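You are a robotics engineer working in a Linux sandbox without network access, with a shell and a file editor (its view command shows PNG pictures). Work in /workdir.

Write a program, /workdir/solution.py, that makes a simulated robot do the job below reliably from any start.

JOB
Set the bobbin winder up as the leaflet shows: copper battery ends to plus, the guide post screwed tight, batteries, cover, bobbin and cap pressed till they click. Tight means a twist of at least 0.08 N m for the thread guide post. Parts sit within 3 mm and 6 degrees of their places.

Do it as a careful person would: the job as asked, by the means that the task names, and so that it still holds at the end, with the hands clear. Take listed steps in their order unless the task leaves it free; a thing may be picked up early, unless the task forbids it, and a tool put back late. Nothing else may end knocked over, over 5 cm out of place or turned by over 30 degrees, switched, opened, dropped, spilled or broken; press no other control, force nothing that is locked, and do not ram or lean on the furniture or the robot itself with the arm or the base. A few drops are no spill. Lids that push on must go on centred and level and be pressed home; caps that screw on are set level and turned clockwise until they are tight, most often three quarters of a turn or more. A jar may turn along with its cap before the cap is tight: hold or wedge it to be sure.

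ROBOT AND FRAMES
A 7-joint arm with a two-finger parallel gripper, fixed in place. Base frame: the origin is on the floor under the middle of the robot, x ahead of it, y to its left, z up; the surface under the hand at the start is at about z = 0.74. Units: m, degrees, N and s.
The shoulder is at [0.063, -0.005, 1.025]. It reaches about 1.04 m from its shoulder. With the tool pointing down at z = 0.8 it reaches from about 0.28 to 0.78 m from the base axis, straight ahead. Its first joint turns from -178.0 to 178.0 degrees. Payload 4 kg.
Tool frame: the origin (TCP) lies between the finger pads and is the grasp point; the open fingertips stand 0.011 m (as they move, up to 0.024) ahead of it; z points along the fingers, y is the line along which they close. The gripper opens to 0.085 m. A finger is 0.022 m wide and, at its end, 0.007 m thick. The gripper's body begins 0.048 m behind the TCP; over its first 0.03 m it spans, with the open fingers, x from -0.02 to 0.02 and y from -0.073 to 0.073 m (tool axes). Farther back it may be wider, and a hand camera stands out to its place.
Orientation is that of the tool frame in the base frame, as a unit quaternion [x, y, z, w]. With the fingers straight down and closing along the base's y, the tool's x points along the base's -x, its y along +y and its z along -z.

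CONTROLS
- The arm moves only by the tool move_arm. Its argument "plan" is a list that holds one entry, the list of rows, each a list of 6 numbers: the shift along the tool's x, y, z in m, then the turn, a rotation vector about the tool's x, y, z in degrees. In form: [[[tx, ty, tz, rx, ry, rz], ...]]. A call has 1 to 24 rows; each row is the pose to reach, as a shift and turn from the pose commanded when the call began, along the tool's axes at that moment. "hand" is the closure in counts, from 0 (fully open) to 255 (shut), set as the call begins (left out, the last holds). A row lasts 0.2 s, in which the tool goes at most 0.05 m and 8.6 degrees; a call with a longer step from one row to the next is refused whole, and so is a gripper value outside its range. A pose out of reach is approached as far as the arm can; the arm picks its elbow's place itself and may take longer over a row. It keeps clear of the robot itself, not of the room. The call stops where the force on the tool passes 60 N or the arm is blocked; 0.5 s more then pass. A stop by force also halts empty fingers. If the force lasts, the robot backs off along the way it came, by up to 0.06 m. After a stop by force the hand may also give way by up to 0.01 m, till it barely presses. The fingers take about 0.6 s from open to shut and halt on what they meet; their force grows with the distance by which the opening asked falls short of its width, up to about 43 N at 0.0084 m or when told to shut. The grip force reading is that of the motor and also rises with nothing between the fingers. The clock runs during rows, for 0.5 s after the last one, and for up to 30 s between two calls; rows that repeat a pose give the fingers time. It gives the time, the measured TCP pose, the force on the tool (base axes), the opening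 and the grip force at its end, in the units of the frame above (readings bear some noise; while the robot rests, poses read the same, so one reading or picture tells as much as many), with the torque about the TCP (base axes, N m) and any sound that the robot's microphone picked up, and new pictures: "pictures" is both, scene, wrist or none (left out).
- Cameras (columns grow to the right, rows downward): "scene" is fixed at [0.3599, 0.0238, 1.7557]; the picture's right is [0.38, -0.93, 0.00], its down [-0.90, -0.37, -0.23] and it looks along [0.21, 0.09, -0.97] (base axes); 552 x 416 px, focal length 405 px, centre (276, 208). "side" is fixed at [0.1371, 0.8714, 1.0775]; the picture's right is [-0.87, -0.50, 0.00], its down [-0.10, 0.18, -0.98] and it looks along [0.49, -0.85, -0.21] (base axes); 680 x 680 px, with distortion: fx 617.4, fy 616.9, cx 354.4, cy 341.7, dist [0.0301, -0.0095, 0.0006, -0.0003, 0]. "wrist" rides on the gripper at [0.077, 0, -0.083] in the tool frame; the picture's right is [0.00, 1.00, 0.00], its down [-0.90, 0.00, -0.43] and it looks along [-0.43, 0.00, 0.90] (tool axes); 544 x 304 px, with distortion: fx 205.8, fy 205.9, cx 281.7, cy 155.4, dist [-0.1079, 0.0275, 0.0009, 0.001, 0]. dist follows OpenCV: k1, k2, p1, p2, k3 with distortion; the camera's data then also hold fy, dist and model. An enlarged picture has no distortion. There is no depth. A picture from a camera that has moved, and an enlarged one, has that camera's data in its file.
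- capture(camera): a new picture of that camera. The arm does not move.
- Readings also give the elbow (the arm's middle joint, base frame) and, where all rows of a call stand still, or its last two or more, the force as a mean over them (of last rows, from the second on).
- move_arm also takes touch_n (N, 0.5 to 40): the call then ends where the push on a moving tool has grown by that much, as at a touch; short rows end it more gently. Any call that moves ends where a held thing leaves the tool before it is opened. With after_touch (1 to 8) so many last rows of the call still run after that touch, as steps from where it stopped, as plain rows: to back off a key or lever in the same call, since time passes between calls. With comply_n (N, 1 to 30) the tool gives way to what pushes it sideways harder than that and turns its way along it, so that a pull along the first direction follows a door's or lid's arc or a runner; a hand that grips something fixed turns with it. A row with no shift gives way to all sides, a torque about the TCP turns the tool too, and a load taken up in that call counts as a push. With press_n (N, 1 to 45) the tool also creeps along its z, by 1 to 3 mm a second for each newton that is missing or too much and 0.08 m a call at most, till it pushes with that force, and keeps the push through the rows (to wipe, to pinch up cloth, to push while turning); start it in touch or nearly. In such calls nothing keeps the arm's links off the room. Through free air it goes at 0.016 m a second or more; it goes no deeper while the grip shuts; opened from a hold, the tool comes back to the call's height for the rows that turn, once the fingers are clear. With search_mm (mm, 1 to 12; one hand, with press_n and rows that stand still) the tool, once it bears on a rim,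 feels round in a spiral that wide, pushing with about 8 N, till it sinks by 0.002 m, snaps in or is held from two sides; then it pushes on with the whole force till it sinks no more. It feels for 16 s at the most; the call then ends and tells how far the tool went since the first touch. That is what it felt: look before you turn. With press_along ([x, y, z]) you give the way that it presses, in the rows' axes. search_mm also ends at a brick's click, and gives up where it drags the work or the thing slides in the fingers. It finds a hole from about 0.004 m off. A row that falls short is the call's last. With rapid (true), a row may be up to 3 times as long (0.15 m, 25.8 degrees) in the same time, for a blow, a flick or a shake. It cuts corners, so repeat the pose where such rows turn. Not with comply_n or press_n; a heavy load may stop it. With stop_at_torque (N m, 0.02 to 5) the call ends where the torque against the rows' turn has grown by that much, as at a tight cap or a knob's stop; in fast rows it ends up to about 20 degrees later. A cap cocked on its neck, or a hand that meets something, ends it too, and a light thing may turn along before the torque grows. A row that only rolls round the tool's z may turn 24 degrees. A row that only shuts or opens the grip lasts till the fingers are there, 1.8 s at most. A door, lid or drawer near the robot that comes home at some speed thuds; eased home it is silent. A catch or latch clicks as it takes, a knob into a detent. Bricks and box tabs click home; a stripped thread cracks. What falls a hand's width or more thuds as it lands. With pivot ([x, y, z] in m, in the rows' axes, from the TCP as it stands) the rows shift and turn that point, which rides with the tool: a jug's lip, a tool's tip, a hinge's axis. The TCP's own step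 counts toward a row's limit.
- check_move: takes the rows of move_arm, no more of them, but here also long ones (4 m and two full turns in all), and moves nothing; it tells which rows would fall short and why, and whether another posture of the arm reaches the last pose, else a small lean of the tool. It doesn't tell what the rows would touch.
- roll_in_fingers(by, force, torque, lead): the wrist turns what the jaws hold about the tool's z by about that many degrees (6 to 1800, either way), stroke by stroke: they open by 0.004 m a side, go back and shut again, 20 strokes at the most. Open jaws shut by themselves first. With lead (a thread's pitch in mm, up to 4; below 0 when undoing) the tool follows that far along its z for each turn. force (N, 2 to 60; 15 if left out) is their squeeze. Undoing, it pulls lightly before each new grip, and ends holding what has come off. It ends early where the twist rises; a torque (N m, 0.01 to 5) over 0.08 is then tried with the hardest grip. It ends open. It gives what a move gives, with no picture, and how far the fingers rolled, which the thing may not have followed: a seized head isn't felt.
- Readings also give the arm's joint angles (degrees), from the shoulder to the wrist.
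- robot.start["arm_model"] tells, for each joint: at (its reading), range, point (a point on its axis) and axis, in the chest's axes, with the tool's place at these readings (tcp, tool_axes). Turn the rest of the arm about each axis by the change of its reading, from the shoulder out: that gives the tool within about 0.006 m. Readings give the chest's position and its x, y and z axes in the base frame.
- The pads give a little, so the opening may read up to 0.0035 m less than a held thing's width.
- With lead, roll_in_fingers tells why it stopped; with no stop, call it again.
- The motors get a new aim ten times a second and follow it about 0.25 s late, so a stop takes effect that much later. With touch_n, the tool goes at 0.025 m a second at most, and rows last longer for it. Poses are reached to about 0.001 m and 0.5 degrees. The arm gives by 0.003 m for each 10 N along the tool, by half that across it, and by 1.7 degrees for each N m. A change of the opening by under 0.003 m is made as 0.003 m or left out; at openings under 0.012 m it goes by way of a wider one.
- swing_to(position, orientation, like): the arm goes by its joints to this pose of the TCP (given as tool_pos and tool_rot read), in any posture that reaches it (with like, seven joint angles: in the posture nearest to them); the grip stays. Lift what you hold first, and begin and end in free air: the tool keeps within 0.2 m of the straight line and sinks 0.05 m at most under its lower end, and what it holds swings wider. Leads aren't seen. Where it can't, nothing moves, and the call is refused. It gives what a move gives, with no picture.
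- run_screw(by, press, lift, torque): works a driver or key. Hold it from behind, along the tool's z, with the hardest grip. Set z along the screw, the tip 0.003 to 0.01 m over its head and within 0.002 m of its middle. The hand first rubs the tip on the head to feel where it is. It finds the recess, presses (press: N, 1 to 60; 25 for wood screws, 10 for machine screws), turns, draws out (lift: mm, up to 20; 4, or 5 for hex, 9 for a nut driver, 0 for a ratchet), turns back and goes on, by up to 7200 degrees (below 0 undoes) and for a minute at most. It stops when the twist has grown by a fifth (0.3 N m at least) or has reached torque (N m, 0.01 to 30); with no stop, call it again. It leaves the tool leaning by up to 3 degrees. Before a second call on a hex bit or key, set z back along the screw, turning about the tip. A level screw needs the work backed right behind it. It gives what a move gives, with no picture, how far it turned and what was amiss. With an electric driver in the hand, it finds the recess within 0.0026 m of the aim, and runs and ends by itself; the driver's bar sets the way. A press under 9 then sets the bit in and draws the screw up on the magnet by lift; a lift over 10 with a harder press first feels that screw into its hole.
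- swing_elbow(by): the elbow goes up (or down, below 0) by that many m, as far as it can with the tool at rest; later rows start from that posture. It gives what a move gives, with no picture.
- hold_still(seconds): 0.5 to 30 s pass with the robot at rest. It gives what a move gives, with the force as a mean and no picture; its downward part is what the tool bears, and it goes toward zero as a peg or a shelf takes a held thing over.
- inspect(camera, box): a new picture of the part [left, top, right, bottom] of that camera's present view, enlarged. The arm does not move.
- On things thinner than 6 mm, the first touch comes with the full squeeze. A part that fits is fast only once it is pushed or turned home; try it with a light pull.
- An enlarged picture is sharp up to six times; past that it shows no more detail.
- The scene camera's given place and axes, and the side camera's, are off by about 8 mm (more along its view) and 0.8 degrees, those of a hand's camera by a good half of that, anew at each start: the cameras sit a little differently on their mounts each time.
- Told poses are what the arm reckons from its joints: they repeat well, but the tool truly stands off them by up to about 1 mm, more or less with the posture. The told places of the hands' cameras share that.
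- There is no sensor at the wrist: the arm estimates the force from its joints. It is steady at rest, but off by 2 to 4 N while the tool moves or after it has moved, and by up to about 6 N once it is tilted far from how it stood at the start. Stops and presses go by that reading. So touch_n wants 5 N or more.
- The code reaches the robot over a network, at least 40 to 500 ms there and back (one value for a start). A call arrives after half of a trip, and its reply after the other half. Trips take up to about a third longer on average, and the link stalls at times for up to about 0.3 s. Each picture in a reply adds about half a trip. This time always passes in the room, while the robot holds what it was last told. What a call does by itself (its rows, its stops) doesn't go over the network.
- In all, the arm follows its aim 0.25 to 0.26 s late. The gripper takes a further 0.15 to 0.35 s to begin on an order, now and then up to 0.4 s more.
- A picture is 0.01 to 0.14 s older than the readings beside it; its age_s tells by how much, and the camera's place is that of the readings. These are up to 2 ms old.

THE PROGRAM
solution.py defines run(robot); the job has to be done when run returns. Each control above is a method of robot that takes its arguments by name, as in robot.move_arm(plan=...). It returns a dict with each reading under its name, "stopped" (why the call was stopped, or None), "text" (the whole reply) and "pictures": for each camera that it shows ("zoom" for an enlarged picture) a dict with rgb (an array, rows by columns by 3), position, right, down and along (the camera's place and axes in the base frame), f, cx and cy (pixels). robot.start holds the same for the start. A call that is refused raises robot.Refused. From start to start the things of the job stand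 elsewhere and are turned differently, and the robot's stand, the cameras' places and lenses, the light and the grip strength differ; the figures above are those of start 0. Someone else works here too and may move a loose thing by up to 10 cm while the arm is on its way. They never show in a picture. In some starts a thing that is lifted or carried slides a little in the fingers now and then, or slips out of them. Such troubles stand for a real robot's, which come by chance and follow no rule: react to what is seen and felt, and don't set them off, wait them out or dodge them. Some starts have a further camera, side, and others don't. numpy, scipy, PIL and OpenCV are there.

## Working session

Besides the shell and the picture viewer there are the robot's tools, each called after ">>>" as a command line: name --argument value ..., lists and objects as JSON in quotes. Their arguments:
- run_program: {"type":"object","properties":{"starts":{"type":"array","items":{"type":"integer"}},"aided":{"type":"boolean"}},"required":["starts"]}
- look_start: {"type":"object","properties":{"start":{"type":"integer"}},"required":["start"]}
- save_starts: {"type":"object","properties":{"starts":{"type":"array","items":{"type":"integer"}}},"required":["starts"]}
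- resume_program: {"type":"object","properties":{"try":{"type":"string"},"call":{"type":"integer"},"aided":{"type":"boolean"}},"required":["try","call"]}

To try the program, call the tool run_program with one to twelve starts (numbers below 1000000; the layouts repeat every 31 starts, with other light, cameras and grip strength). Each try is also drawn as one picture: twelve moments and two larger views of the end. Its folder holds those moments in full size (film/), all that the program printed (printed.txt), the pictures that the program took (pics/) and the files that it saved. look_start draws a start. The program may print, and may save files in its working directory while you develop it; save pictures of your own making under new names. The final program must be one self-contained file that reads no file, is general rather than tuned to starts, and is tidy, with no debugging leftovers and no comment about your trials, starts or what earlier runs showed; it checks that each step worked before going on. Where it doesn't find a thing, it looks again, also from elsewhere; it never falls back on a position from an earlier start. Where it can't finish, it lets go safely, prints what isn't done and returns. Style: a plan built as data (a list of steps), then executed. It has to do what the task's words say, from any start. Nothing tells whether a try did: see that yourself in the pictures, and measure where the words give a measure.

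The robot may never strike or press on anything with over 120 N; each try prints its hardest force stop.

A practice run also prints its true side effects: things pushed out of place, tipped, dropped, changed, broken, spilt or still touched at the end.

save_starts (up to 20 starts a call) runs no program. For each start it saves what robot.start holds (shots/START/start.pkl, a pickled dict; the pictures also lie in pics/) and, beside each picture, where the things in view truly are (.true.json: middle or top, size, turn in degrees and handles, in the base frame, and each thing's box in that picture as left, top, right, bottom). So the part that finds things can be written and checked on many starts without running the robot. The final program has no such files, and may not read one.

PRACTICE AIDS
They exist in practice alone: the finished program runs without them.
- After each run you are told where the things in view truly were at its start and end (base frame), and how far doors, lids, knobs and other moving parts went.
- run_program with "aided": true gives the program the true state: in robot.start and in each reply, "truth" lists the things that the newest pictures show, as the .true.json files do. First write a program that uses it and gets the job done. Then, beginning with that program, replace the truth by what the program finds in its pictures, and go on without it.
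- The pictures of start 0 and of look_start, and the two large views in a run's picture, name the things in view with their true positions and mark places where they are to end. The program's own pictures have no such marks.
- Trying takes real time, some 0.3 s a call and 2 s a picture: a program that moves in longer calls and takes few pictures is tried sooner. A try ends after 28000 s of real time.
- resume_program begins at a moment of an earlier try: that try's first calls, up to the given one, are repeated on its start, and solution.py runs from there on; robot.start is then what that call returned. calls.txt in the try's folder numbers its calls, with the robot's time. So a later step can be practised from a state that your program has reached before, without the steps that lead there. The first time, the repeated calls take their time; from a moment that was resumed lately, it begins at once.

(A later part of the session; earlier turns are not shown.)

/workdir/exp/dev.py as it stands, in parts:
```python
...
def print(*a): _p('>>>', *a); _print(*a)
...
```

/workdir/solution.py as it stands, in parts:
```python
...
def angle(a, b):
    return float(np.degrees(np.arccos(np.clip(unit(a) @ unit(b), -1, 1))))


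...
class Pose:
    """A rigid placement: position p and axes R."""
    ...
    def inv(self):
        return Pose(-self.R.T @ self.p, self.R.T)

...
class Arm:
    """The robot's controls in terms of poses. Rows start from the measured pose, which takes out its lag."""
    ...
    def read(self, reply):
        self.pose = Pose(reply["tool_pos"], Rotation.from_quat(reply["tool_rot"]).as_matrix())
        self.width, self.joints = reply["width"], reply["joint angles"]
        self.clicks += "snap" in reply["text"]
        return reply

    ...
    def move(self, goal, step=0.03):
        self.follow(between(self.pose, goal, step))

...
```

>>> run_program --starts '[221,222,223,224,225,226,227,228,229,230]' --aided false

```text
start 221: the program ran to its end; ended at 599 s after 286 calls; force stops 0; side effects: none; picture: runs/039_start221/film.png
truly, at the start (base frame, m): bobbin winder middle [0.546, 0.077, 0.791], turned -17.0 degrees; winding spool middle [0.673, 0.422, 0.761], turned 161.0 degrees; battery middle [0.513, -0.07, 0.756], turned -90.0 degrees; battery middle [0.563, -0.07, 0.756], turned -90.0 degrees; battery cover middle [0.682, -0.055, 0.761], turned -77.0 degrees; thread guide post middle [0.711, 0.082, 0.757], turned -25.0 degrees; empty bobbin middle [0.681, 0.317, 0.755], turned -170.0 degrees; spool cap middle [0.555, 0.183, 0.757], turned 90.0 degrees; bobbin winder board middle [0.587, 0.12, 0.746], turned -90.0 degrees
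truly, at the end (base frame, m): bobbin winder middle [0.546, 0.078, 0.791], turned -17.0 degrees; winding spool middle [0.504, 0.115, 0.8], turned -179.0 degrees; battery middle [0.597, 0.078, 0.79], turned -17.0 degrees; battery middle [0.589, 0.053, 0.79], turned -17.0 degrees; battery cover middle [0.593, 0.065, 0.791], turned -17.0 degrees; thread guide post middle [0.476, 0.072, 0.798], turned 117.0 degrees; empty bobbin middle [0.528, 0.058, 0.793], turned -177.0 degrees; spool cap middle [0.504, 0.116, 0.83], turned 83.0 degrees; bobbin winder board middle [0.587, 0.12, 0.746], turned -90.0 degrees
All steps are done.

start 222: the program ran to its end; ended at 349 s after 171 calls; force stops 0; side effects: none; picture: runs/039_start222/film.png
truly, at the start (base frame, m): bobbin winder middle [0.565, 0.2, 0.791], turned -90.0 degrees; winding spool middle [0.469, 0.396, 0.77], turned -126.0 degrees; battery middle [0.51, 0.011, 0.756], turned -90.0 degrees; battery middle [0.56, 0.01, 0.756], turned -90.0 degrees; battery cover middle [0.682, 0.046, 0.761], turned 132.0 degrees; thread guide post middle [0.723, 0.238, 0.751], turned 17.0 degrees; empty bobbin middle [0.475, 0.117, 0.755], turned 77.0 degrees; spool cap middle [0.426, 0.16, 0.748], turned 30.0 degrees; teal t-shirt middle [0.797, -0.221, 0.768], its own corners (two of the hem, then the upper outer ends) [[0.734, -0.203, 0.742], [0.763, -0.29, 0.742], [0.793, -0.317, 0.741], [0.753, -0.138, 0.741]], the middle of its top edge [0.897, -0.242, 0.742], 20% lying open
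truly, at the end (base frame, m): bobbin winder middle [0.565, 0.2, 0.791], turned -90.0 degrees; winding spool middle [0.469, 0.396, 0.77], turned -126.0 degrees; battery middle [0.58, 0.152, 0.79], turned -90.0 degrees; battery middle [0.554, 0.152, 0.79], turned -90.0 degrees; battery cover middle [0.567, 0.152, 0.791], turned -91.0 degrees; thread guide post middle [0.753, 0.246, 0.751], turned 14.0 degrees; empty bobbin middle [0.476, 0.117, 0.755], turned 77.0 degrees; spool cap middle [0.426, 0.16, 0.748], turned 30.0 degrees; bobbin winder leaflet middle [0.855, 0.37, 0.873], turned -88.0 degrees; bobbin winder board middle [0.585, 0.2, 0.746], turned -90.0 degrees
screw the guide post tight: the part has slipped out of the fingers
screw the guide post tight: the post cannot be reached
screw the guide post tight: the post cannot be reached
screw the guide post tight: the post cannot be reached
screw the guide post tight: the post cannot be reached
screw the guide post tight: the post cannot be reached
screw the guide post tight: the post cannot be reached
screw the guide post tight: the post cannot be reached
Not done: screw the guide post tight; press the bobbin on its spindle; put the spool on its pin; press the cap on

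start 223: the program ran to its end; ended at 690 s after 374 calls; force stops 0; side effects: none; picture: runs/039_start223/film.png
truly, at the start (base frame, m): bobbin winder middle [0.601, 0.128, 0.791], turned 178.0 degrees; winding spool middle [0.661, 0.481, 0.755], turned -171.0 degrees; battery middle [0.513, -0.02, 0.756], turned -90.0 degrees; battery middle [0.563, -0.02, 0.756], turned -90.0 degrees; battery cover middle [0.512, 0.259, 0.761], turned 71.0 degrees; thread guide post middle [0.441, 0.248, 0.751], turned -168.0 degrees; empty bobbin middle [0.433, 0.12, 0.746], turned 54.0 degrees; spool cap middle [0.712, 0.235, 0.755], turned 10.0 degrees; bobbin winder board middle [0.587, 0.17, 0.746], turned -90.0 degrees
truly, at the end (base frame, m): bobbin winder middle [0.602, 0.129, 0.791], turned 178.0 degrees; winding spool middle [0.653, 0.103, 0.8], turned 21.0 degrees; battery middle [0.553, 0.115, 0.79], turned 178.0 degrees; battery middle [0.554, 0.141, 0.791], turned 179.0 degrees; battery cover middle [0.554, 0.128, 0.791], turned -2.0 degrees; thread guide post middle [0.669, 0.152, 0.798], turned -41.0 degrees; empty bobbin middle [0.615, 0.152, 0.793], turned 47.0 degrees; spool cap middle [0.653, 0.103, 0.83], turned 81.0 degrees; bobbin winder board middle [0.587, 0.17, 0.746], turned -90.0 degrees; bobbin winder leaflet middle [0.877, 0.31, 0.873], turned -94.0 degrees
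screw the guide post tight: the part has slipped out of the fingers
All steps are done.

start 224: the program ran to its end; ended at 474 s after 309 calls; force stops 0; side effects: none; picture: runs/039_start224/film.png
truly, at the start (base frame, m): bobbin winder middle [0.691, 0.169, 0.791], turned 132.0 degrees; winding spool middle [0.804, 0.407, 0.755], turned 90.0 degrees; battery middle [0.592, -0.033, 0.756], turned -88.0 degrees; battery middle [0.642, -0.031, 0.756], turned -88.0 degrees; battery cover middle [0.491, -0.036, 0.752], turned 6.0 degrees; thread guide post middle [0.695, 0.314, 0.76], turned -67.0 degrees; empty bobbin middle [0.477, 0.278, 0.746], turned -142.0 degrees; spool cap middle [0.553, 0.168, 0.757], turned -55.0 degrees; bobbin winder board middle [0.658, 0.16, 0.746], turned -88.0 degrees
truly, at the end (base frame, m): bobbin winder middle [0.691, 0.169, 0.791], turned 132.0 degrees; winding spool middle [0.708, 0.115, 0.8], turned 49.0 degrees; battery middle [0.648, 0.195, 0.791], turned 133.0 degrees; battery middle [0.667, 0.212, 0.791], turned 132.0 degrees; battery cover middle [0.657, 0.203, 0.791], turned -48.0 degrees; thread guide post middle [0.755, 0.138, 0.801], turned -99.0 degrees; empty bobbin middle [0.717, 0.177, 0.793], turned 178.0 degrees; spool cap middle [0.709, 0.115, 0.83], turned -57.0 degrees; bobbin winder board middle [0.659, 0.16, 0.746], turned -88.0 degrees; bobbin winder leaflet middle [0.92, 0.291, 0.873], turned -92.0 degrees
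press the first battery in, copper end to plus: the part has slipped out of the fingers
All steps are done.

start 225: the program ran to its end; ended at 597 s after 277 calls; force stops 0; side effects: none; picture: runs/039_start225/film.png
truly, at the start (base frame, m): bobbin winder middle [0.638, 0.023, 0.791], turned 7.0 degrees; winding spool middle [0.425, 0.313, 0.755], turned 103.0 degrees; battery middle [0.518, -0.113, 0.756], turned -90.0 degrees; battery middle [0.568, -0.113, 0.756], turned -90.0 degrees; battery cover middle [0.482, -0.023, 0.761], turned -156.0 degrees; thread guide post middle [0.695, 0.149, 0.76], turned -44.0 degrees; empty bobbin middle [0.443, 0.178, 0.746], turned -103.0 degrees; spool cap middle [0.597, 0.144, 0.757], turned -179.0 degrees; bobbin winder board middle [0.591, 0.077, 0.746], turned -90.0 degrees
truly, at the end (base frame, m): bobbin winder middle [0.638, 0.022, 0.791], turned 6.0 degrees; winding spool middle [0.584, 0.041, 0.8], turned 137.0 degrees; battery middle [0.684, 0.043, 0.79], turned 6.0 degrees; battery middle [0.687, 0.017, 0.79], turned 6.0 degrees; battery cover middle [0.686, 0.03, 0.791], turned -174.0 degrees; thread guide post middle [0.576, -0.011, 0.798], turned 85.0 degrees; empty bobbin middle [0.629, -0.003, 0.793], turned -101.0 degrees; spool cap middle [0.584, 0.041, 0.83], turned 166.0 degrees; bobbin winder board middle [0.591, 0.077, 0.746], turned -90.0 degrees; bobbin winder leaflet middle [0.864, 0.178, 0.873], turned -90.0 degrees
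All steps are done.

start 226: the program ran to its end; ended at 748 s after 362 calls; force stops 0; side effects: none; picture: runs/039_start226/film.png
truly, at the start (base frame, m): bobbin winder middle [0.665, 0.123, 0.791], turned 39.0 degrees; winding spool middle [0.764, 0.304, 0.77], turned 167.0 degrees; battery middle [0.569, -0.059, 0.756], turned -92.0 degrees; battery middle [0.619, -0.061, 0.756], turned -92.0 degrees; battery cover middle [0.612, -0.161, 0.758], turned 50.0 degrees; thread guide post middle [0.489, 0.043, 0.751], turned -96.0 degrees; empty bobbin middle [0.544, 0.377, 0.755], turned 88.0 degrees; spool cap middle [0.705, 0.464, 0.748], turned 25.0 degrees
truly, at the end (base frame, m): bobbin winder middle [0.665, 0.123, 0.791], turned 39.0 degrees; winding spool middle [0.61, 0.109, 0.8], turned 126.0 degrees; battery middle [0.693, 0.164, 0.79], turned 39.0 degrees; battery middle [0.709, 0.145, 0.79], turned 39.0 degrees; battery cover middle [0.701, 0.155, 0.791], turned 39.0 degrees; thread guide post middle [0.63, 0.061, 0.798], turned -132.0 degrees; empty bobbin middle [0.671, 0.097, 0.793], turned 111.0 degrees; spool cap middle [0.61, 0.109, 0.83], turned 40.0 degrees; bobbin winder board middle [0.651, 0.128, 0.746], turned -92.0 degrees; bobbin winder leaflet middle [0.917, 0.308, 0.873], turned -88.0 degrees
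press the second battery in, copper end to plus: the part has slipped out of the fingers
press the second battery in, copper end to plus: the part has slipped out of the fingers
screw the guide post tight: the post is no longer where it was
All steps are done.

start 227: the program ran to its end; ended at 626 s after 298 calls; force stops 0; side effects: none; picture: runs/039_start227/film.png
truly, at the start (base frame, m): bobbin winder middle [0.598, 0.199, 0.791], turned -91.0 degrees; winding spool middle [0.704, 0.052, 0.77], turned -50.0 degrees; battery middle [0.54, 0.011, 0.756], turned -91.0 degrees; battery middle [0.59, 0.01, 0.756], turned -91.0 degrees; battery cover middle [0.498, 0.118, 0.761], turned -78.0 degrees; thread guide post middle [0.702, 0.368, 0.76], turned -142.0 degrees; empty bobbin middle [0.522, 0.434, 0.755], turned -70.0 degrees; spool cap middle [0.775, 0.321, 0.748], turned 166.0 degrees; bobbin winder board middle [0.618, 0.199, 0.746], turned -91.0 degrees
truly, at the end (base frame, m): bobbin winder middle [0.599, 0.2, 0.791], turned -91.0 degrees; winding spool middle [0.623, 0.251, 0.8], turned -19.0 degrees; battery middle [0.612, 0.152, 0.791], turned -92.0 degrees; battery middle [0.587, 0.152, 0.79], turned -92.0 degrees; battery cover middle [0.6, 0.152, 0.791], turned -91.0 degrees; thread guide post middle [0.574, 0.267, 0.798], turned -38.0 degrees; empty bobbin middle [0.575, 0.213, 0.793], turned -35.0 degrees; spool cap middle [0.624, 0.252, 0.83], turned -175.0 degrees; bobbin winder board middle [0.618, 0.199, 0.746], turned -91.0 degrees; bobbin winder leaflet middle [0.923, 0.294, 0.873], turned -94.0 degrees
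screw the guide post tight: the part has slipped out of the fingers
All steps are done.

start 228: the program ran to its end; ended at 634 s after 310 calls; force stops 0; side effects: none; picture: runs/039_start228/film.png
truly, at the start (base frame, m): bobbin winder middle [0.679, 0.156, 0.791], turned 149.0 degrees; winding spool middle [0.519, 0.289, 0.77], turned 155.0 degrees; battery middle [0.57, -0.063, 0.756], turned -87.0 degrees; battery middle [0.619, -0.061, 0.756], turned -87.0 degrees; battery cover middle [0.489, 0.006, 0.757], turned 177.0 degrees; thread guide post middle [0.716, 0.432, 0.751], turned 52.0 degrees; empty bobbin middle [0.512, 0.335, 0.755], turned 8.0 degrees; spool cap middle [0.533, 0.17, 0.757], turned 179.0 degrees
truly, at the end (base frame, m): bobbin winder middle [0.68, 0.156, 0.791], turned 149.0 degrees; winding spool middle [0.712, 0.108, 0.8], turned 138.0 degrees; battery middle [0.631, 0.168, 0.791], turned 148.0 degrees; battery middle [0.644, 0.19, 0.791], turned 148.0 degrees; battery cover middle [0.637, 0.179, 0.791], turned 149.0 degrees; thread guide post middle [0.749, 0.144, 0.798], turned -175.0 degrees; empty bobbin middle [0.702, 0.17, 0.793], turned -47.0 degrees; spool cap middle [0.711, 0.108, 0.83], turned 172.0 degrees; bobbin winder board middle [0.633, 0.13, 0.746], turned -87.0 degrees; bobbin winder leaflet middle [0.921, 0.256, 0.873], turned -89.0 degrees
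screw the guide post tight: the part has slipped out of the fingers
All steps are done.

start 229: the program ran to its end; ended at 626 s after 306 calls; force stops 0; side effects: none; picture: runs/039_start229/film.png
truly, at the start (base frame, m): bobbin winder middle [0.652, 0.178, 0.791], turned 41.0 degrees; winding spool middle [0.571, 0.388, 0.77], turned 68.0 degrees; battery middle [0.552, -0.002, 0.756], turned -95.0 degrees; battery middle [0.601, -0.006, 0.756], turned -95.0 degrees; battery cover middle [0.699, 0.018, 0.761], turned -156.0 degrees; thread guide post middle [0.463, 0.338, 0.751], turned -167.0 degrees; empty bobbin middle [0.621, 0.314, 0.755], turned 17.0 degrees; spool cap middle [0.491, 0.224, 0.748], turned 64.0 degrees
truly, at the end (base frame, m): bobbin winder middle [0.653, 0.18, 0.791], turned 41.0 degrees; winding spool middle [0.598, 0.163, 0.8], turned 62.0 degrees; battery middle [0.696, 0.203, 0.79], turned 41.0 degrees; battery middle [0.68, 0.222, 0.79], turned 41.0 degrees; battery cover middle [0.688, 0.213, 0.791], turned -139.0 degrees; thread guide post middle [0.621, 0.116, 0.798], turned -121.0 degrees; empty bobbin middle [0.66, 0.154, 0.793], turned 17.0 degrees; spool cap middle [0.598, 0.163, 0.83], turned 46.0 degrees; bobbin winder board middle [0.641, 0.182, 0.746], turned -95.0 degrees; bobbin winder leaflet middle [0.912, 0.362, 0.873], turned -86.0 degrees
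press the second battery in, copper end to plus: the part has slipped out of the fingers
All steps are done.

start 230: the program ran to its end; ended at 506 s after 264 calls; force stops 0; side effects: none; picture: runs/039_start230/film.png
truly, at the start (base frame, m): bobbin winder middle [0.534, 0.12, 0.791], turned -64.0 degrees; winding spool middle [0.672, 0.123, 0.77], turned -149.0 degrees; battery middle [0.524, -0.051, 0.756], turned -86.0 degrees; battery middle [0.574, -0.047, 0.756], turned -86.0 degrees; battery cover middle [0.713, -0.082, 0.761], turned 176.0 degrees; thread guide post middle [0.653, 0.051, 0.76], turned 73.0 degrees; empty bobbin middle [0.639, 0.264, 0.755], turned 17.0 degrees; spool cap middle [0.654, 0.388, 0.757], turned 79.0 degrees; teal t-shirt middle [0.797, -0.271, 0.768], its own corners (two of the hem, then the upper outer ends) [[0.734, -0.253, 0.742], [0.763, -0.34, 0.742], [0.793, -0.367, 0.741], [0.753, -0.188, 0.741]], the middle of its top edge [0.897, -0.292, 0.742], 20% lying open; bobbin winder board middle [0.584, 0.144, 0.746], turned -86.0 degrees
truly, at the end (base frame, m): bobbin winder middle [0.533, 0.121, 0.791], turned -64.0 degrees; winding spool middle [0.531, 0.178, 0.8], turned -126.0 degrees; battery middle [0.567, 0.084, 0.79], turned -63.0 degrees; battery middle [0.544, 0.073, 0.79], turned -64.0 degrees; battery cover middle [0.556, 0.079, 0.791], turned 116.0 degrees; thread guide post middle [0.48, 0.169, 0.798], turned -22.0 degrees; empty bobbin middle [0.506, 0.121, 0.793], turned -21.0 degrees; spool cap middle [0.531, 0.178, 0.83], turned 69.0 degrees; bobbin winder board middle [0.584, 0.144, 0.746], turned -86.0 degrees; bobbin winder leaflet middle [0.872, 0.283,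 0.873], turned -82.0 degrees
All steps are done.
```

```bash
cd /workdir && grep -n roll_in runs/039_start224/calls.txt | sed -n '1p;$p'; grep -c roll_in runs/039_start224/calls.txt; grep -c roll_in runs/039_start22[135-9]/calls.txt; ls runs/039_start224; cat tools/mont.py | head -20; grep -h "screw " runs/0[23]*/dev.txt | grep -v ">>>" | cut -c1-100 | awk '{print $3,$4,$5,$6,$8,$9}' | sort -k2.2n | head -70 | column -c 200
```

```text
207:207 320.2 s roll_in_fingers
209:209 334.9 s roll_in_fingers
2
runs/039_start221/calls.txt:8
runs/039_start223/calls.txt:8
runs/039_start225/calls.txt:8
runs/039_start226/calls.txt:9
runs/039_start227/calls.txt:8
runs/039_start228/calls.txt:8
runs/039_start229/calls.txt:9
calls.txt
film
film.png
pics
printed.txt
solution.py
import sys,glob,cv2,numpy as np,os
run,lo,hi=sys.argv[1],int(sys.argv[2]),int(sys.argv[3])
ims=[]
for f in sorted(glob.glob(f'/workdir/runs/{run}/pics/*_zoom.png')):
    n=int(os.path.basename(f).split('_')[0])
    if lo<=n<=hi:
        im=cv2.imread(f); im=cv2.resize(im[:,72:472],(240,182),interpolation=cv2.INTER_AREA); cv2.putText(im,str(n),(2,14),0,.5,(0,255,255),1); ims.append(im)
k=6; ims+=[ims[0]*0]*(-len(ims)%k)
cv2.imwrite('/workdir/v/a.jpg',np.vstack([np.hstack(ims[i:i+k]) for i in range(0,len(ims),k)]))bash: column: command not found
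```

View /workdir/runs/039_start222/film.png

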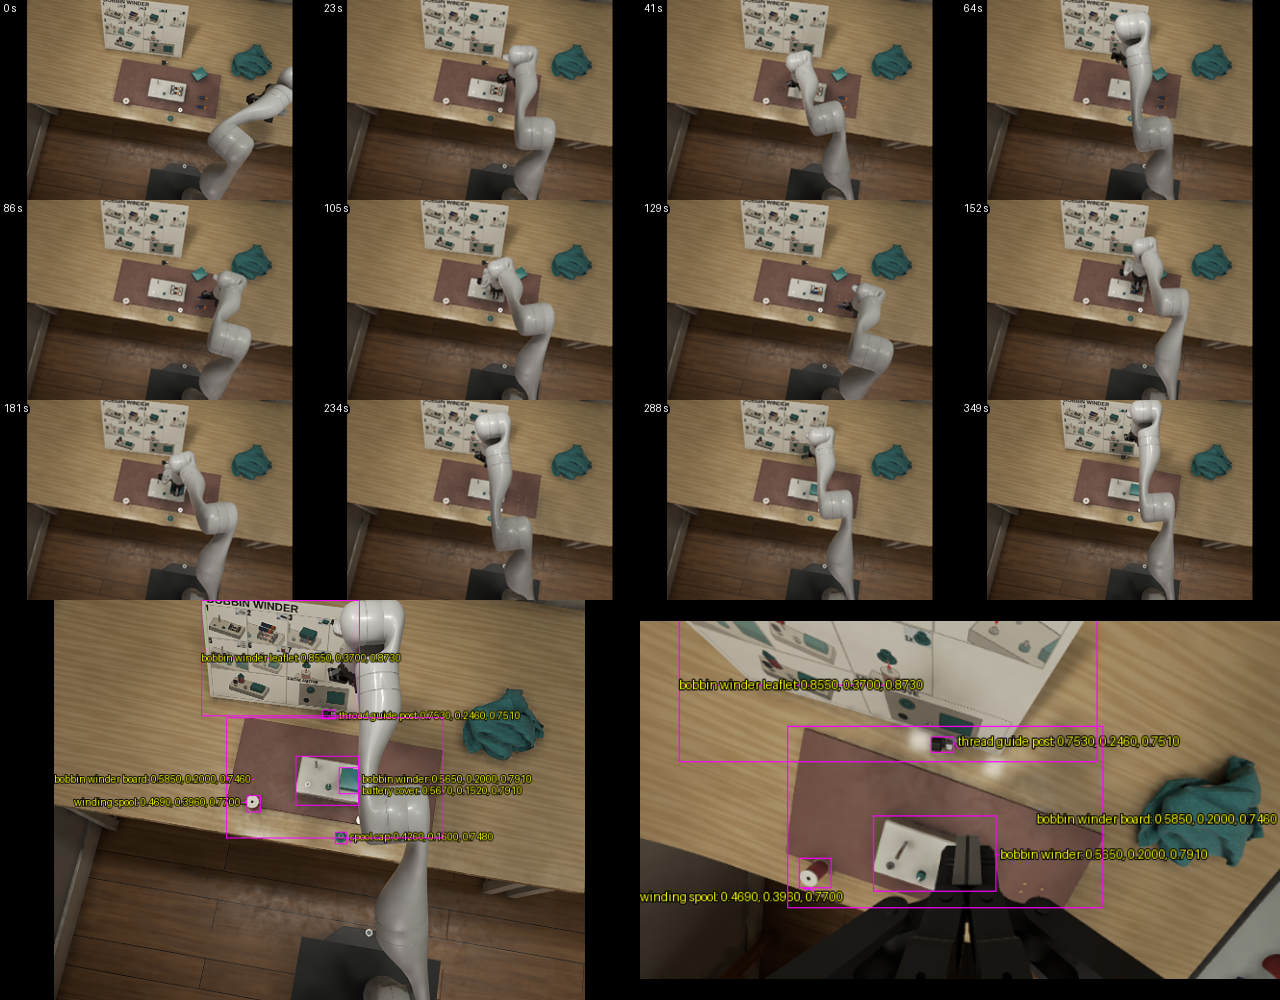

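```bash
cd /workdir && sed -n 196,222p runs/039_start224/calls.txt | tr '\n' ';'; echo; ls runs/039_start224/pics | grep png | tr '\n' ' ' | tail -c 700; echo; grep -h " screw " runs/0[23]*/dev.txt | grep -v ">>>" | awk '{print $3,$4,$5,$6,$8,$9}' | tr '\n' '|' | cut -c1-3500; cat src/*.py exp/dev.py > solution.py
```

```text
196 303.1 s move_arm;197 304.1 s move_arm;198 306.2 s move_arm;199 306.2 s inspect;200 307.2 s move_arm;201 308.2 s move_arm;202 310.2 s move_arm;203 310.3 s inspect;204 311.3 s move_arm;205 312.3 s move_arm;206 315.1 s move_arm;207 320.2 s roll_in_fingers;208 321.8 s move_arm;209 334.9 s roll_in_fingers;210 336.3 s move_arm;211 338.1 s move_arm;212 339.9 s move_arm;213 340.0 s inspect;214 341.6 s move_arm;215 341.7 s inspect;216 344.6 s move_arm;217 344.7 s inspect;218 346.1 s move_arm;219 346.1 s inspect;220 350.4 s move_arm;221 351.8 s move_arm;222 351.8 s inspect;
4_zoom.png 157_zoom.png 158_zoom.png 169_zoom.png 171_zoom.png 173_zoom.png 175_zoom.png 179_zoom.png 183_zoom.png 187_zoom.png 193_zoom.png 195_zoom.png 199_zoom.png 203_zoom.png 206_zoom.png 214_zoom.png 216_zoom.png 220_zoom.png 224_zoom.png 227_zoom.png 228_zoom.png 233_zoom.png 237_zoom.png 248_zoom.png 250_zoom.png 252_zoom.png 254_zoom.png 257_zoom.png 262_zoom.png 265_zoom.png 266_zoom.png 275_zoom.png 277_zoom.png 279_zoom.png 281_zoom.png 284_zoom.png 288_zoom.png 292_zoom.png 298_zoom.png 300_zoom.png 303_zoom.png 308_zoom.png 311_zoom.png 312_zoom.png 319_zoom.png 321_zoom.png 324_zoom.png 326_zoom.png 329_zoom.png 333_zoom.png 336_zoom.png 337_zoom.png 347_zoom.png 349_zoom.png 
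True n10 120:4.4 120:4.1 120:2.4 120:2.3|True n8 140:2.4 140:2.3 140:0.7 140:0.7|True n9 130:3.0 130:2.9 130:0.3 130:0.2|True n8 140:2.7 140:2.0 140:-0.5 140:-0.4|True n8 140:3.2 140:2.5 140:0.6 140:0.6|True n8 140:2.3 140:1.7 140:-0.2 140:-0.2|True n8 140:1.8 140:1.6 140:-0.4 140:-0.6|True n8 140:2.7 140:2.1 140:0.2 140:0.0|True n9 130:3.0 130:2.7 130:1.0 130:1.3|True n36 30:1.9 30:2.1 30:5.0 30:4.8|True n8 140:3.1 140:3.0 140:1.2 140:2.0|True n9 130:2.9 130:2.1 130:-0.4 130:-0.3|True n8 140:0.9 140:0.4 140:-2.1 140:-2.5|True n10 110:2.8 110:2.0 110:-0.1 110:-0.1|True n8 140:2.8 140:2.2 140:-0.2 140:0.2|True n36 30:2.7 30:2.2 30:-0.3 30:0.1|True n8 140:3.2 140:2.9 140:1.0 140:1.2|True n8 140:2.7 140:1.9 140:-0.4 140:0.6|True n8 130:1.4 130:1.4 130:-1.0 130:-0.9|True n8 130:-0.3 130:-0.3 130:-1.4 130:-1.4|True n8 140:3.3 140:2.6 140:1.3 140:1.1|True n8 140:1.7 140:1.5 140:-0.5 140:-0.7|True n8 140:-0.4 140:-1.1 140:-2.7 140:-2.7|True n36 30:2.0 30:2.3 30:6.1 30:6.1|True n8 140:2.5 140:2.4 140:0.2 140:0.5|True n8 140:2.8 140:2.3 140:-0.5 140:-0.6|True n8 140:3.0 140:2.1 140:0.7 140:-0.2|True n8 140:2.7 140:2.3 140:0.3 140:-0.0|False n56 30:16.2 30:16.5 30:16.3 30:16.3|True n36 30:3.4 30:3.0 30:0.4 30:0.3|True n8 140:2.9 140:2.1 140:0.3 140:-0.1|True n8 140:2.7 140:2.2 140:0.6 140:-0.3|True n8 140:3.1 140:2.9 140:2.1 140:2.4|True n9 130:1.6 130:2.1 130:1.3 130:1.3|True n8 140:2.0 140:2.1 140:0.3 140:-0.3|True n37 30:4.4 30:3.9 30:7.7 30:7.6|True n9 130:1.9 130:1.2 130:-0.9 130:-0.8|True n8 140:4.8 140:4.2 140:5.9 140:6.0|True n9 140:6.7 140:6.1 140:4.0 140:4.5|True n8 140:4.0 140:4.0 140:2.0 140:1.9|
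```

>>> run_program --starts '[222,224]' --aided true

```text
start 222: the program ran to its end; ended at 575 s after 302 calls; force stops 0; side effects: none; picture: runs/040_start222/film.png
truly, at the start (base frame, m): bobbin winder middle [0.565, 0.2, 0.791], turned -90.0 degrees; winding spool middle [0.469, 0.396, 0.77], turned -126.0 degrees; battery middle [0.51, 0.011, 0.756], turned -90.0 degrees; battery middle [0.56, 0.01, 0.756], turned -90.0 degrees; battery cover middle [0.682, 0.046, 0.761], turned 132.0 degrees; thread guide post middle [0.723, 0.238, 0.751], turned 17.0 degrees; empty bobbin middle [0.475, 0.117, 0.755], turned 77.0 degrees; spool cap middle [0.426, 0.16, 0.748], turned 30.0 degrees; teal t-shirt middle [0.797, -0.221, 0.768], its own corners (two of the hem, then the upper outer ends) [[0.734, -0.203, 0.742], [0.763, -0.29, 0.742], [0.793, -0.317, 0.741], [0.753, -0.138, 0.741]], the middle of its top edge [0.897, -0.242, 0.742], 20% lying open
truly, at the end (base frame, m): bobbin winder middle [0.565, 0.2, 0.791], turned -91.0 degrees; winding spool middle [0.59, 0.251, 0.8], turned -137.0 degrees; battery middle [0.554, 0.152, 0.79], turned -91.0 degrees; battery middle [0.579, 0.152, 0.79], turned -91.0 degrees; battery cover middle [0.567, 0.152, 0.791], turned -91.0 degrees; thread guide post middle [0.54, 0.267, 0.798], turned 172.0 degrees; empty bobbin middle [0.542, 0.213, 0.793], turned 144.0 degrees; spool cap middle [0.59, 0.252, 0.83], turned 43.0 degrees; bobbin winder board middle [0.585, 0.2, 0.746], turned -90.0 degrees; bobbin winder leaflet middle [0.855, 0.37, 0.873], turned -88.0 degrees
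screw the guide post tight: the part has slipped out of the fingers
screw the guide post tight: the part has slipped out of the fingers
All steps are done.

start 224: the program ran to its end; ended at 688 s after 357 calls; force stops 0; side effects: none; picture: runs/040_start224/film.png
truly, at the start (base frame, m): bobbin winder middle [0.691, 0.169, 0.791], turned 132.0 degrees; winding spool middle [0.804, 0.407, 0.755], turned 90.0 degrees; battery middle [0.592, -0.033, 0.756], turned -88.0 degrees; battery middle [0.642, -0.031, 0.756], turned -88.0 degrees; battery cover middle [0.491, -0.036, 0.752], turned 6.0 degrees; thread guide post middle [0.695, 0.314, 0.76], turned -67.0 degrees; empty bobbin middle [0.477, 0.278, 0.746], turned -142.0 degrees; spool cap middle [0.553, 0.168, 0.757], turned -55.0 degrees; bobbin winder board middle [0.658, 0.16, 0.746], turned -88.0 degrees
truly, at the end (base frame, m): bobbin winder middle [0.692, 0.169, 0.791], turned 132.0 degrees; winding spool middle [0.708, 0.114, 0.8], turned -179.0 degrees; battery middle [0.648, 0.194, 0.79], turned 132.0 degrees; battery middle [0.667, 0.211, 0.79], turned 132.0 degrees; battery cover middle [0.658, 0.203, 0.791], turned -48.0 degrees; thread guide post middle [0.755, 0.137, 0.798], turned 169.0 degrees; empty bobbin middle [0.717, 0.176, 0.793], turned -161.0 degrees; spool cap middle [0.709, 0.114, 0.83], turned -56.0 degrees; bobbin winder board middle [0.659, 0.16, 0.746], turned -88.0 degrees; bobbin winder leaflet middle [0.92, 0.291, 0.873], turned -92.0 degrees
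All steps are done.
```

```bash
cd /workdir && sed -n 150,196p runs/039_start224/calls.txt | awk '{printf "%s:%s:%s ", $1,$2,substr($4,1,4)}'; python3 - <<'EOF'
import cv2,numpy as np
ims=[]
for n in (187,193,195,199,203,206,214,216,220,224,227,228):
    im=cv2.imread(f'/workdir/runs/039_start224/pics/{n}_zoom.png'); im=im[:,72:472].copy(); cv2.putText(im,str(n),(2,14),0,.5,(0,255,255),1); ims.append(im)
cv2.imwrite('/workdir/v/a.jpg',np.vstack([np.hstack(ims[i:i+4]) for i in range(0,12,4)]))
EOF
```

```text
150:232.6:insp 151:233.6:move 152:235.7:move 153:237.1:move 154:237.2:insp 155:238.8:move 156:242.2:move 157:242.2:insp 158:243.3:move 159:246.5:move 160:247.9:move 161:249.6:move 162:251.1:move 163:251.2:insp 164:252.6:move 165:252.6:insp 166:259.4:move 167:261.6:move 168:261.6:insp 169:262.6:move 170:264.8:move 171:266.4:move 172:266.4:insp 173:268.0:move 174:272.1:move 175:272.1:insp 176:273.1:move 177:276.2:move 178:277.6:move 179:279.4:move 180:282.2:move 181:283.8:swin 182:283.9:insp 183:285.5:move 184:285.5:insp 185:290.5:move 186:291.9:move 187:291.9:insp 188:293.1:move 189:295.3:move 190:296.9:move 191:296.9:insp 192:298.5:move 193:301.8:move 194:301.8:insp 195:301.9:insp 196:303.1:move 
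```

View /workdir/v/a.jpg

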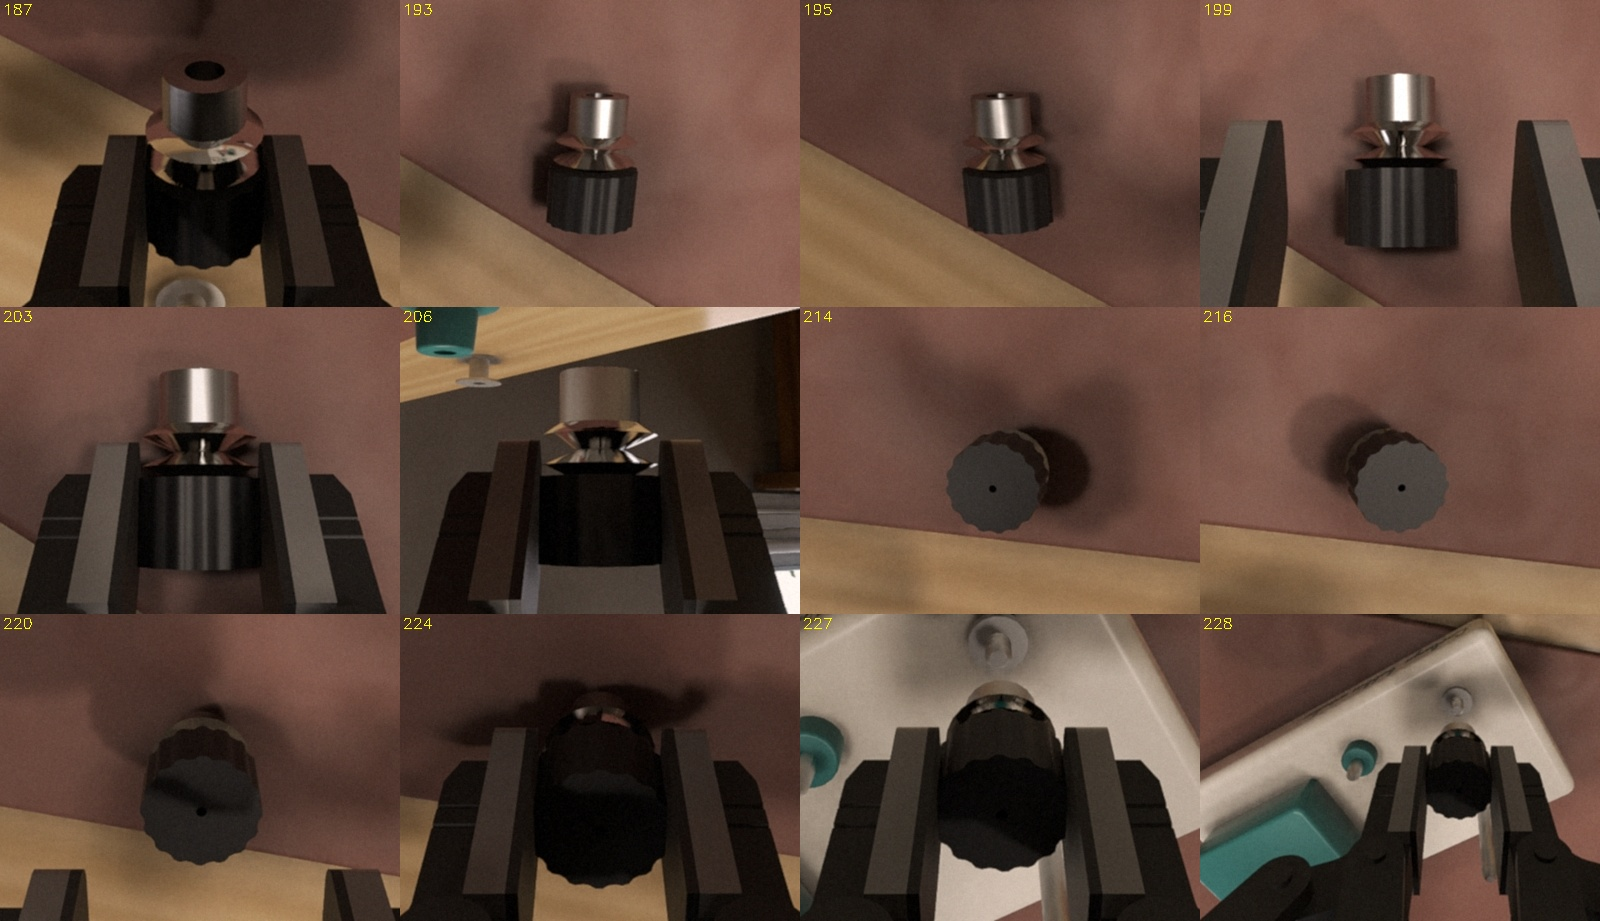

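```bash
cd /workdir && python3 - <<'EOF'
import cv2,numpy as np
ims=[]
for n in (227,233,237,248,250,252):
    im=cv2.imread(f'/workdir/runs/039_start224/pics/{n}_zoom.png'); cv2.putText(im,str(n),(2,14),0,.5,(0,255,255),1); ims.append(im)
cv2.imwrite('/workdir/v/a.jpg',np.vstack([np.hstack(ims[i:i+3]) for i in range(0,6,3)]))
EOF
cat > exp/y.py <<'EOF'
def run(robot):
    arm = Arm.__new__(Arm); arm.robot = robot; arm.clicks = 0; arm.gripped = 0
    def show(r, tag):
        arm.read(r); print(tag, np.round(arm.pose.p * 1000, 1), 'tilt', round(angle(arm.pose.axis, -Z), 1), 'w', r['width'], 'f', r['force'], 'q', r['joint angles'], '|', r['stopped'])
        print('    ', [l for l in r['text'].split('\n') if not l.startswith(('clock', 'tool_', 'force', 'width', 'joint', 'elbow', 'chest', 'grasp', 'wrist_t'))])
    def truth():
        r = robot.inspect(camera='wrist', box=[182, 120, 382, 232])
        print('    truth', [(t['name'], np.round(np.array(t['centre']) * 1000, 1).tolist(), t.get('tilt')) for t in r['truth'] if 'post' in t['name'] or t['name'] == 'bobbin winder'])
    show(robot.start, 'start'); truth()
    begin = arm.pose
    for i in range(4):
        show(robot.roll_in_fingers(by=140, force=25, torque=0.12, lead=1.3), 'roll'); truth()
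        arm.move(Pose((*begin.p[:2], arm.pose.p[2]), begin.R))
EOF
cat src/*.py exp/y.py > solution.py
```

```text
(no output)
```

View /workdir/v/a.jpg

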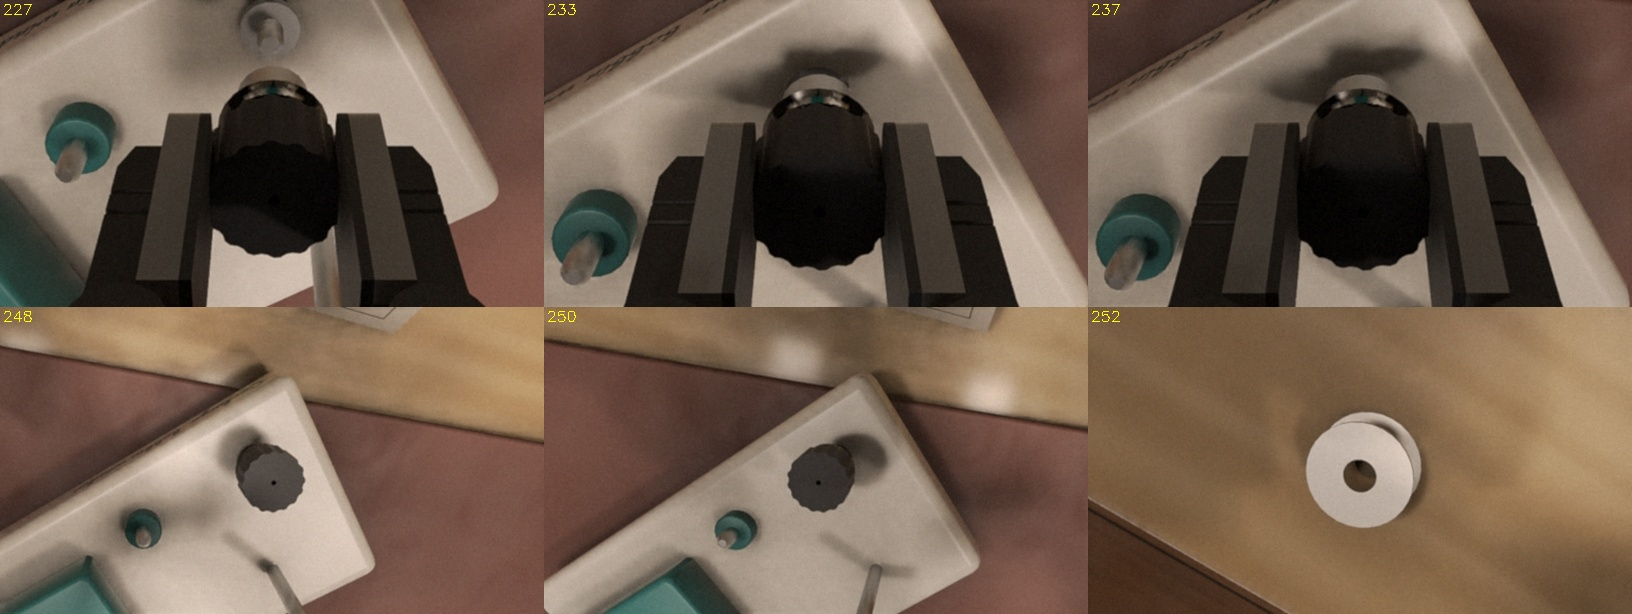

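>>> resume_program --try "039_start224" --call 206 --aided true

```text
start 224: the program ran to its end; ended at 338 s after 13 calls; force stops 0; side effects: none; picture: runs/041_start224/film.png
truly, at the start (base frame, m): bobbin winder middle [0.691, 0.169, 0.791], turned 132.0 degrees; winding spool middle [0.804, 0.407, 0.755], turned 90.0 degrees; battery middle [0.592, -0.033, 0.756], turned -88.0 degrees; battery middle [0.642, -0.031, 0.756], turned -88.0 degrees; battery cover middle [0.491, -0.036, 0.752], turned 6.0 degrees; thread guide post middle [0.695, 0.314, 0.76], turned -67.0 degrees; empty bobbin middle [0.477, 0.278, 0.746], turned -142.0 degrees; spool cap middle [0.553, 0.168, 0.757], turned -55.0 degrees; bobbin winder board middle [0.658, 0.16, 0.746], turned -88.0 degrees
truly, at the end (base frame, m): bobbin winder middle [0.691, 0.169, 0.791], turned 132.0 degrees; winding spool middle [0.804, 0.407, 0.755], turned 90.0 degrees; battery middle [0.648, 0.195, 0.791], turned 133.0 degrees; battery middle [0.667, 0.212, 0.791], turned 132.0 degrees; battery cover middle [0.657, 0.203, 0.791], turned -48.0 degrees; thread guide post middle [0.719, 0.103, 0.795], turned 86.0 degrees; empty bobbin middle [0.477, 0.278, 0.746], turned -142.0 degrees; spool cap middle [0.553, 0.168, 0.757], turned -55.0 degrees; bobbin winder board middle [0.659, 0.16, 0.746], turned -88.0 degrees; bobbin winder leaflet middle [0.92, 0.291, 0.873], turned -92.0 degrees; teal t-shirt middle [0.847, -0.271, 0.768], its own corners (two of the hem, then the upper outer ends) [[0.784, -0.252, 0.742], [0.813, -0.34, 0.742], [0.843, -0.367, 0.741], [0.803, -0.188, 0.741]], the middle of its top edge [0.947, -0.292, 0.742], 20% lying open
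start [748.5 138.4 830.9] tilt 12.1 w 0.0211 f [0.1, -1.5, 0.6] q [6.5, 56.8, -11.3, 57.2, 11.2, 54.8, -4.7] | stopped in row 11: the force on the tool changed by as much as was asked; the commanded pose now lies on the row's line, as far along as the tool got
     ["stopped in row 11: the force on the tool changed by as much as was asked; the commanded pose now lies on the row's line, as far along as the tool got"]
    truth [('bobbin winder', [691.0, 169.0, 791.0], 0), ('thread guide post', [753.0, 138.0, 802.0], 7)]
roll [743.1 136.2 829.5] tilt 12.1 w 0.0321 f [0.3, -1.1, -1.6] q [21.1, 56.4, 23.7, 60.1, -24.6, 55.6, -124.7] | None
     ['mean force: [0.26, -1.57, -0.83]', 'fingers rolled: 140.0', 'strokes: 2']
    truth [('bobbin winder', [691.0, 169.0, 791.0], 0), ('thread guide post', [719.0, 103.0, 795.0], 180)]
roll [749.  137.9 830. ] tilt 12.3 w 0.0 f [2.1, -0.9, 0.2] q [8.3, 56.5, -6.6, 57.4, 6.4, 54.2, -2.3] | the jaws are shut, and hold nothing
     ['mean force: [2.09, -0.83, 0.18]', 'fingers rolled: 0.0', 'strokes: 0', 'stopped: the jaws are shut, and hold nothing']
    truth [('bobbin winder', [691.0, 169.0, 791.0], 0), ('thread guide post', [719.0, 103.0, 795.0], 180)]
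roll [748.1 138.9 829.9] tilt 12.2 w 0.0 f [1.9, -1.9, 0.4] q [8.2, 56.4, -6.8, 57.6, 6.4, 54.1, -1.9] | the jaws are shut, and hold nothing
     ['mean force: [1.81, -1.93, 0.37]', 'fingers rolled: 0.0', 'strokes: 0', 'stopped: the jaws are shut, and hold nothing']
    truth [('bobbin winder', [691.0, 169.0, 791.0], 0), ('thread guide post', [719.0, 103.0, 795.0], 180)]
roll [748.7 138.2 829.8] tilt 12.1 w 0.0 f [1.4, -2.0, -0.3] q [8.3, 56.5, -6.6, 57.5, 6.3, 54.1, -2.3] | the jaws are shut, and hold nothing
     ['mean force: [1.4, -1.94, -0.22]', 'fingers rolled: 0.0', 'strokes: 0', 'stopped: the jaws are shut, and hold nothing']
    truth [('bobbin winder', [691.0, 169.0, 791.0], 0), ('thread guide post', [719.0, 103.0, 795.0], 180)]
```

```bash
cd /workdir && cat > exp/y.py <<'EOF'
def run(robot):
    arm = Arm.__new__(Arm); arm.robot = robot; arm.clicks = 0; arm.gripped = 0
    arm.read(robot.start)
    r = robot.inspect(camera='wrist', box=[182, 120, 382, 232])
    t = [t for t in r['truth'] if 'post' in t['name']][0]
    print(np.round(arm.pose.p * 1000, 1), 'tilt', round(angle(arm.pose.axis, -Z), 1), 'w', arm.width, 'post', t['centre'], t['tilt'], 'in tool', np.round(arm.pose.inv(np.array(t['centre'])) * 1000, 1))
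EOF
cat src/*.py exp/y.py > solution.py; python3 - <<'EOF'
import glob,re,collections,numpy as np
c=collections.defaultdict(list)
for f in sorted(glob.glob('/workdir/runs/0[234]*/dev.txt')):
    if any(k in f for k in ('036_','037_','038_')): continue
    part=None
    for l in open(f):
        m=re.search(r'way_for (\w+) (\w+).*slant(\d+)',l)
        if m: part=m.group(1)+'-'+m.group(2)
        m=re.search(r'check_hold (\S+) d\((\S+) (\S+) (\S+)\) (\S+)',l)
        if m: c[part].append([float(x) for x in m.groups()])
for k,v in sorted(c.items()):
    v=np.array(v); print(k,len(v),'score',np.percentile(v[:,0],[5,50]).round(2),'|dz|',np.percentile(abs(v[:,3]),[50,90,100]).round(1),'rot',np.percentile(abs(v[:,4]),[50,75,90,100]).round(1))
print(np.array(c['post-direct'])[:,[0,1,3,4]].tolist())
EOF
```

```text
battery-direct 64 score [0.81 0.92] |dz| [0.5 1.1 3.1] rot [0.4 0.8 1.2 1.7]
bobbin-direct 32 score [0.68 0.84] |dz| [0.5 1.9 2.5] rot [0.4 0.8 1.4 1.7]
bobbin-via 1 score [0.97 0.97] |dz| [1. 1. 1.] rot [0.9 0.9 0.9 0.9]
cap-direct 28 score [0.86 0.96] |dz| [0.2 0.6 0.8] rot [0.2 0.4 0.6 1.1]
cover-direct 44 score [0.61 0.84] |dz| [0.5 2.6 7.2] rot [ 0.4  1.   3.4 14.2]
cover-via 3 score [0.66 0.76] |dz| [0.6 1.  1.1] rot [2.8 4.6 5.6 6.3]
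post-direct 29 score [0.77 0.84] |dz| [0.2 0.8 2. ] rot [0.2 0.6 0.9 1.5]
post-via 37 score [0.56 0.78] |dz| [0.4 1.8 3.7] rot [0.9 2.6 5.5 7.7]
spool-direct 28 score [0.75 0.82] |dz| [0.2 0.6 1.3] rot [0.1 0.1 0.2 1.2]
spool-via 5 score [0.7  0.73] |dz| [0.7 1.2 1.5] rot [0.1 1.6 5.3 7.8]
[[0.82, -1.4, 2.0, 1.4], [0.83, 0.0, -0.3, 0.1], [0.88, 0.4, -0.2, 0.1], [0.85, 0.0, -0.0, 0.0], [0.89, 0.1, 0.0, -0.1], [0.84, 0.3, 0.8, 0.1], [0.8, -0.4, 0.7, 0.1], [0.85, -0.0, -0.0, -0.7], [0.87, -0.5, 0.0, -1.0], [0.73, -0.2, 0.7, 1.5], [0.84, -0.1, 0.1, -0.6], [0.86, 0.2, 0.2, 0.6], [0.82, 0.2, 0.4, 0.0], [0.86, -0.3, 0.1, 0.2], [0.86, -0.5, 0.4, 0.1], [0.83, -0.2, 0.2, 0.1], [0.86, -0.0, -0.0, -0.9], [0.82, 0.0, -0.2, -0.9], [0.8, 0.0, -0.2, -0.5], [0.76, -0.1, 0.7, 0.4], [0.87, 0.0, -0.2, 0.1], [0.85, -0.0, 0.1, -0.1], [0.87, -0.0, 0.4, -0.1], [0.82, -0.0, 1.5, 0.6], [0.78, 0.0, -0.2, -0.6], [0.85, -0.0, -0.3, -0.2], [0.83, -0.0, -0.3, 0.1], [0.83, 0.0, 0.8, 0.1], [0.85, 0.0, -0.6, -0.2]]
```

>>> resume_program --try "039_start224" --call 193 --aided true

```text
start 224: the program ran to its end; ended at 302 s after 1 calls; force stops 0; side effects: bw guide is still touched; picture: runs/042_start224/film.png
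truly, at the start (base frame, m): bobbin winder middle [0.691, 0.169, 0.791], turned 132.0 degrees; winding spool middle [0.804, 0.407, 0.755], turned 90.0 degrees; battery middle [0.592, -0.033, 0.756], turned -88.0 degrees; battery middle [0.642, -0.031, 0.756], turned -88.0 degrees; battery cover middle [0.491, -0.036, 0.752], turned 6.0 degrees; thread guide post middle [0.695, 0.314, 0.76], turned -67.0 degrees; empty bobbin middle [0.477, 0.278, 0.746], turned -142.0 degrees; spool cap middle [0.553, 0.168, 0.757], turned -55.0 degrees; bobbin winder board middle [0.658, 0.16, 0.746], turned -88.0 degrees
truly, at the end (base frame, m): bobbin winder middle [0.691, 0.169, 0.791], turned 132.0 degrees; winding spool middle [0.804, 0.407, 0.755], turned 90.0 degrees; battery middle [0.648, 0.195, 0.791], turned 133.0 degrees; battery middle [0.667, 0.212, 0.791], turned 132.0 degrees; battery cover middle [0.657, 0.203, 0.791], turned -48.0 degrees; thread guide post middle [0.755, 0.138, 0.83], turned -32.0 degrees; empty bobbin middle [0.477, 0.278, 0.746], turned -142.0 degrees; spool cap middle [0.553, 0.168, 0.757], turned -55.0 degrees; bobbin winder board middle [0.659, 0.16, 0.746], turned -88.0 degrees; bobbin winder leaflet middle [0.92, 0.291, 0.873], turned -92.0 degrees; teal t-shirt middle [0.847, -0.271, 0.768], its own corners (two of the hem, then the upper outer ends) [[0.784, -0.252, 0.742], [0.813, -0.34, 0.742], [0.843, -0.367, 0.741], [0.803, -0.188, 0.741]], the middle of its top edge [0.947, -0.292, 0.742], 20% lying open
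[753.9 138.9 859.9] tilt 4.6 w 0.0211 post [0.755, 0.138, 0.83] 0 in tool [-1.5  1.1 29.9]
```

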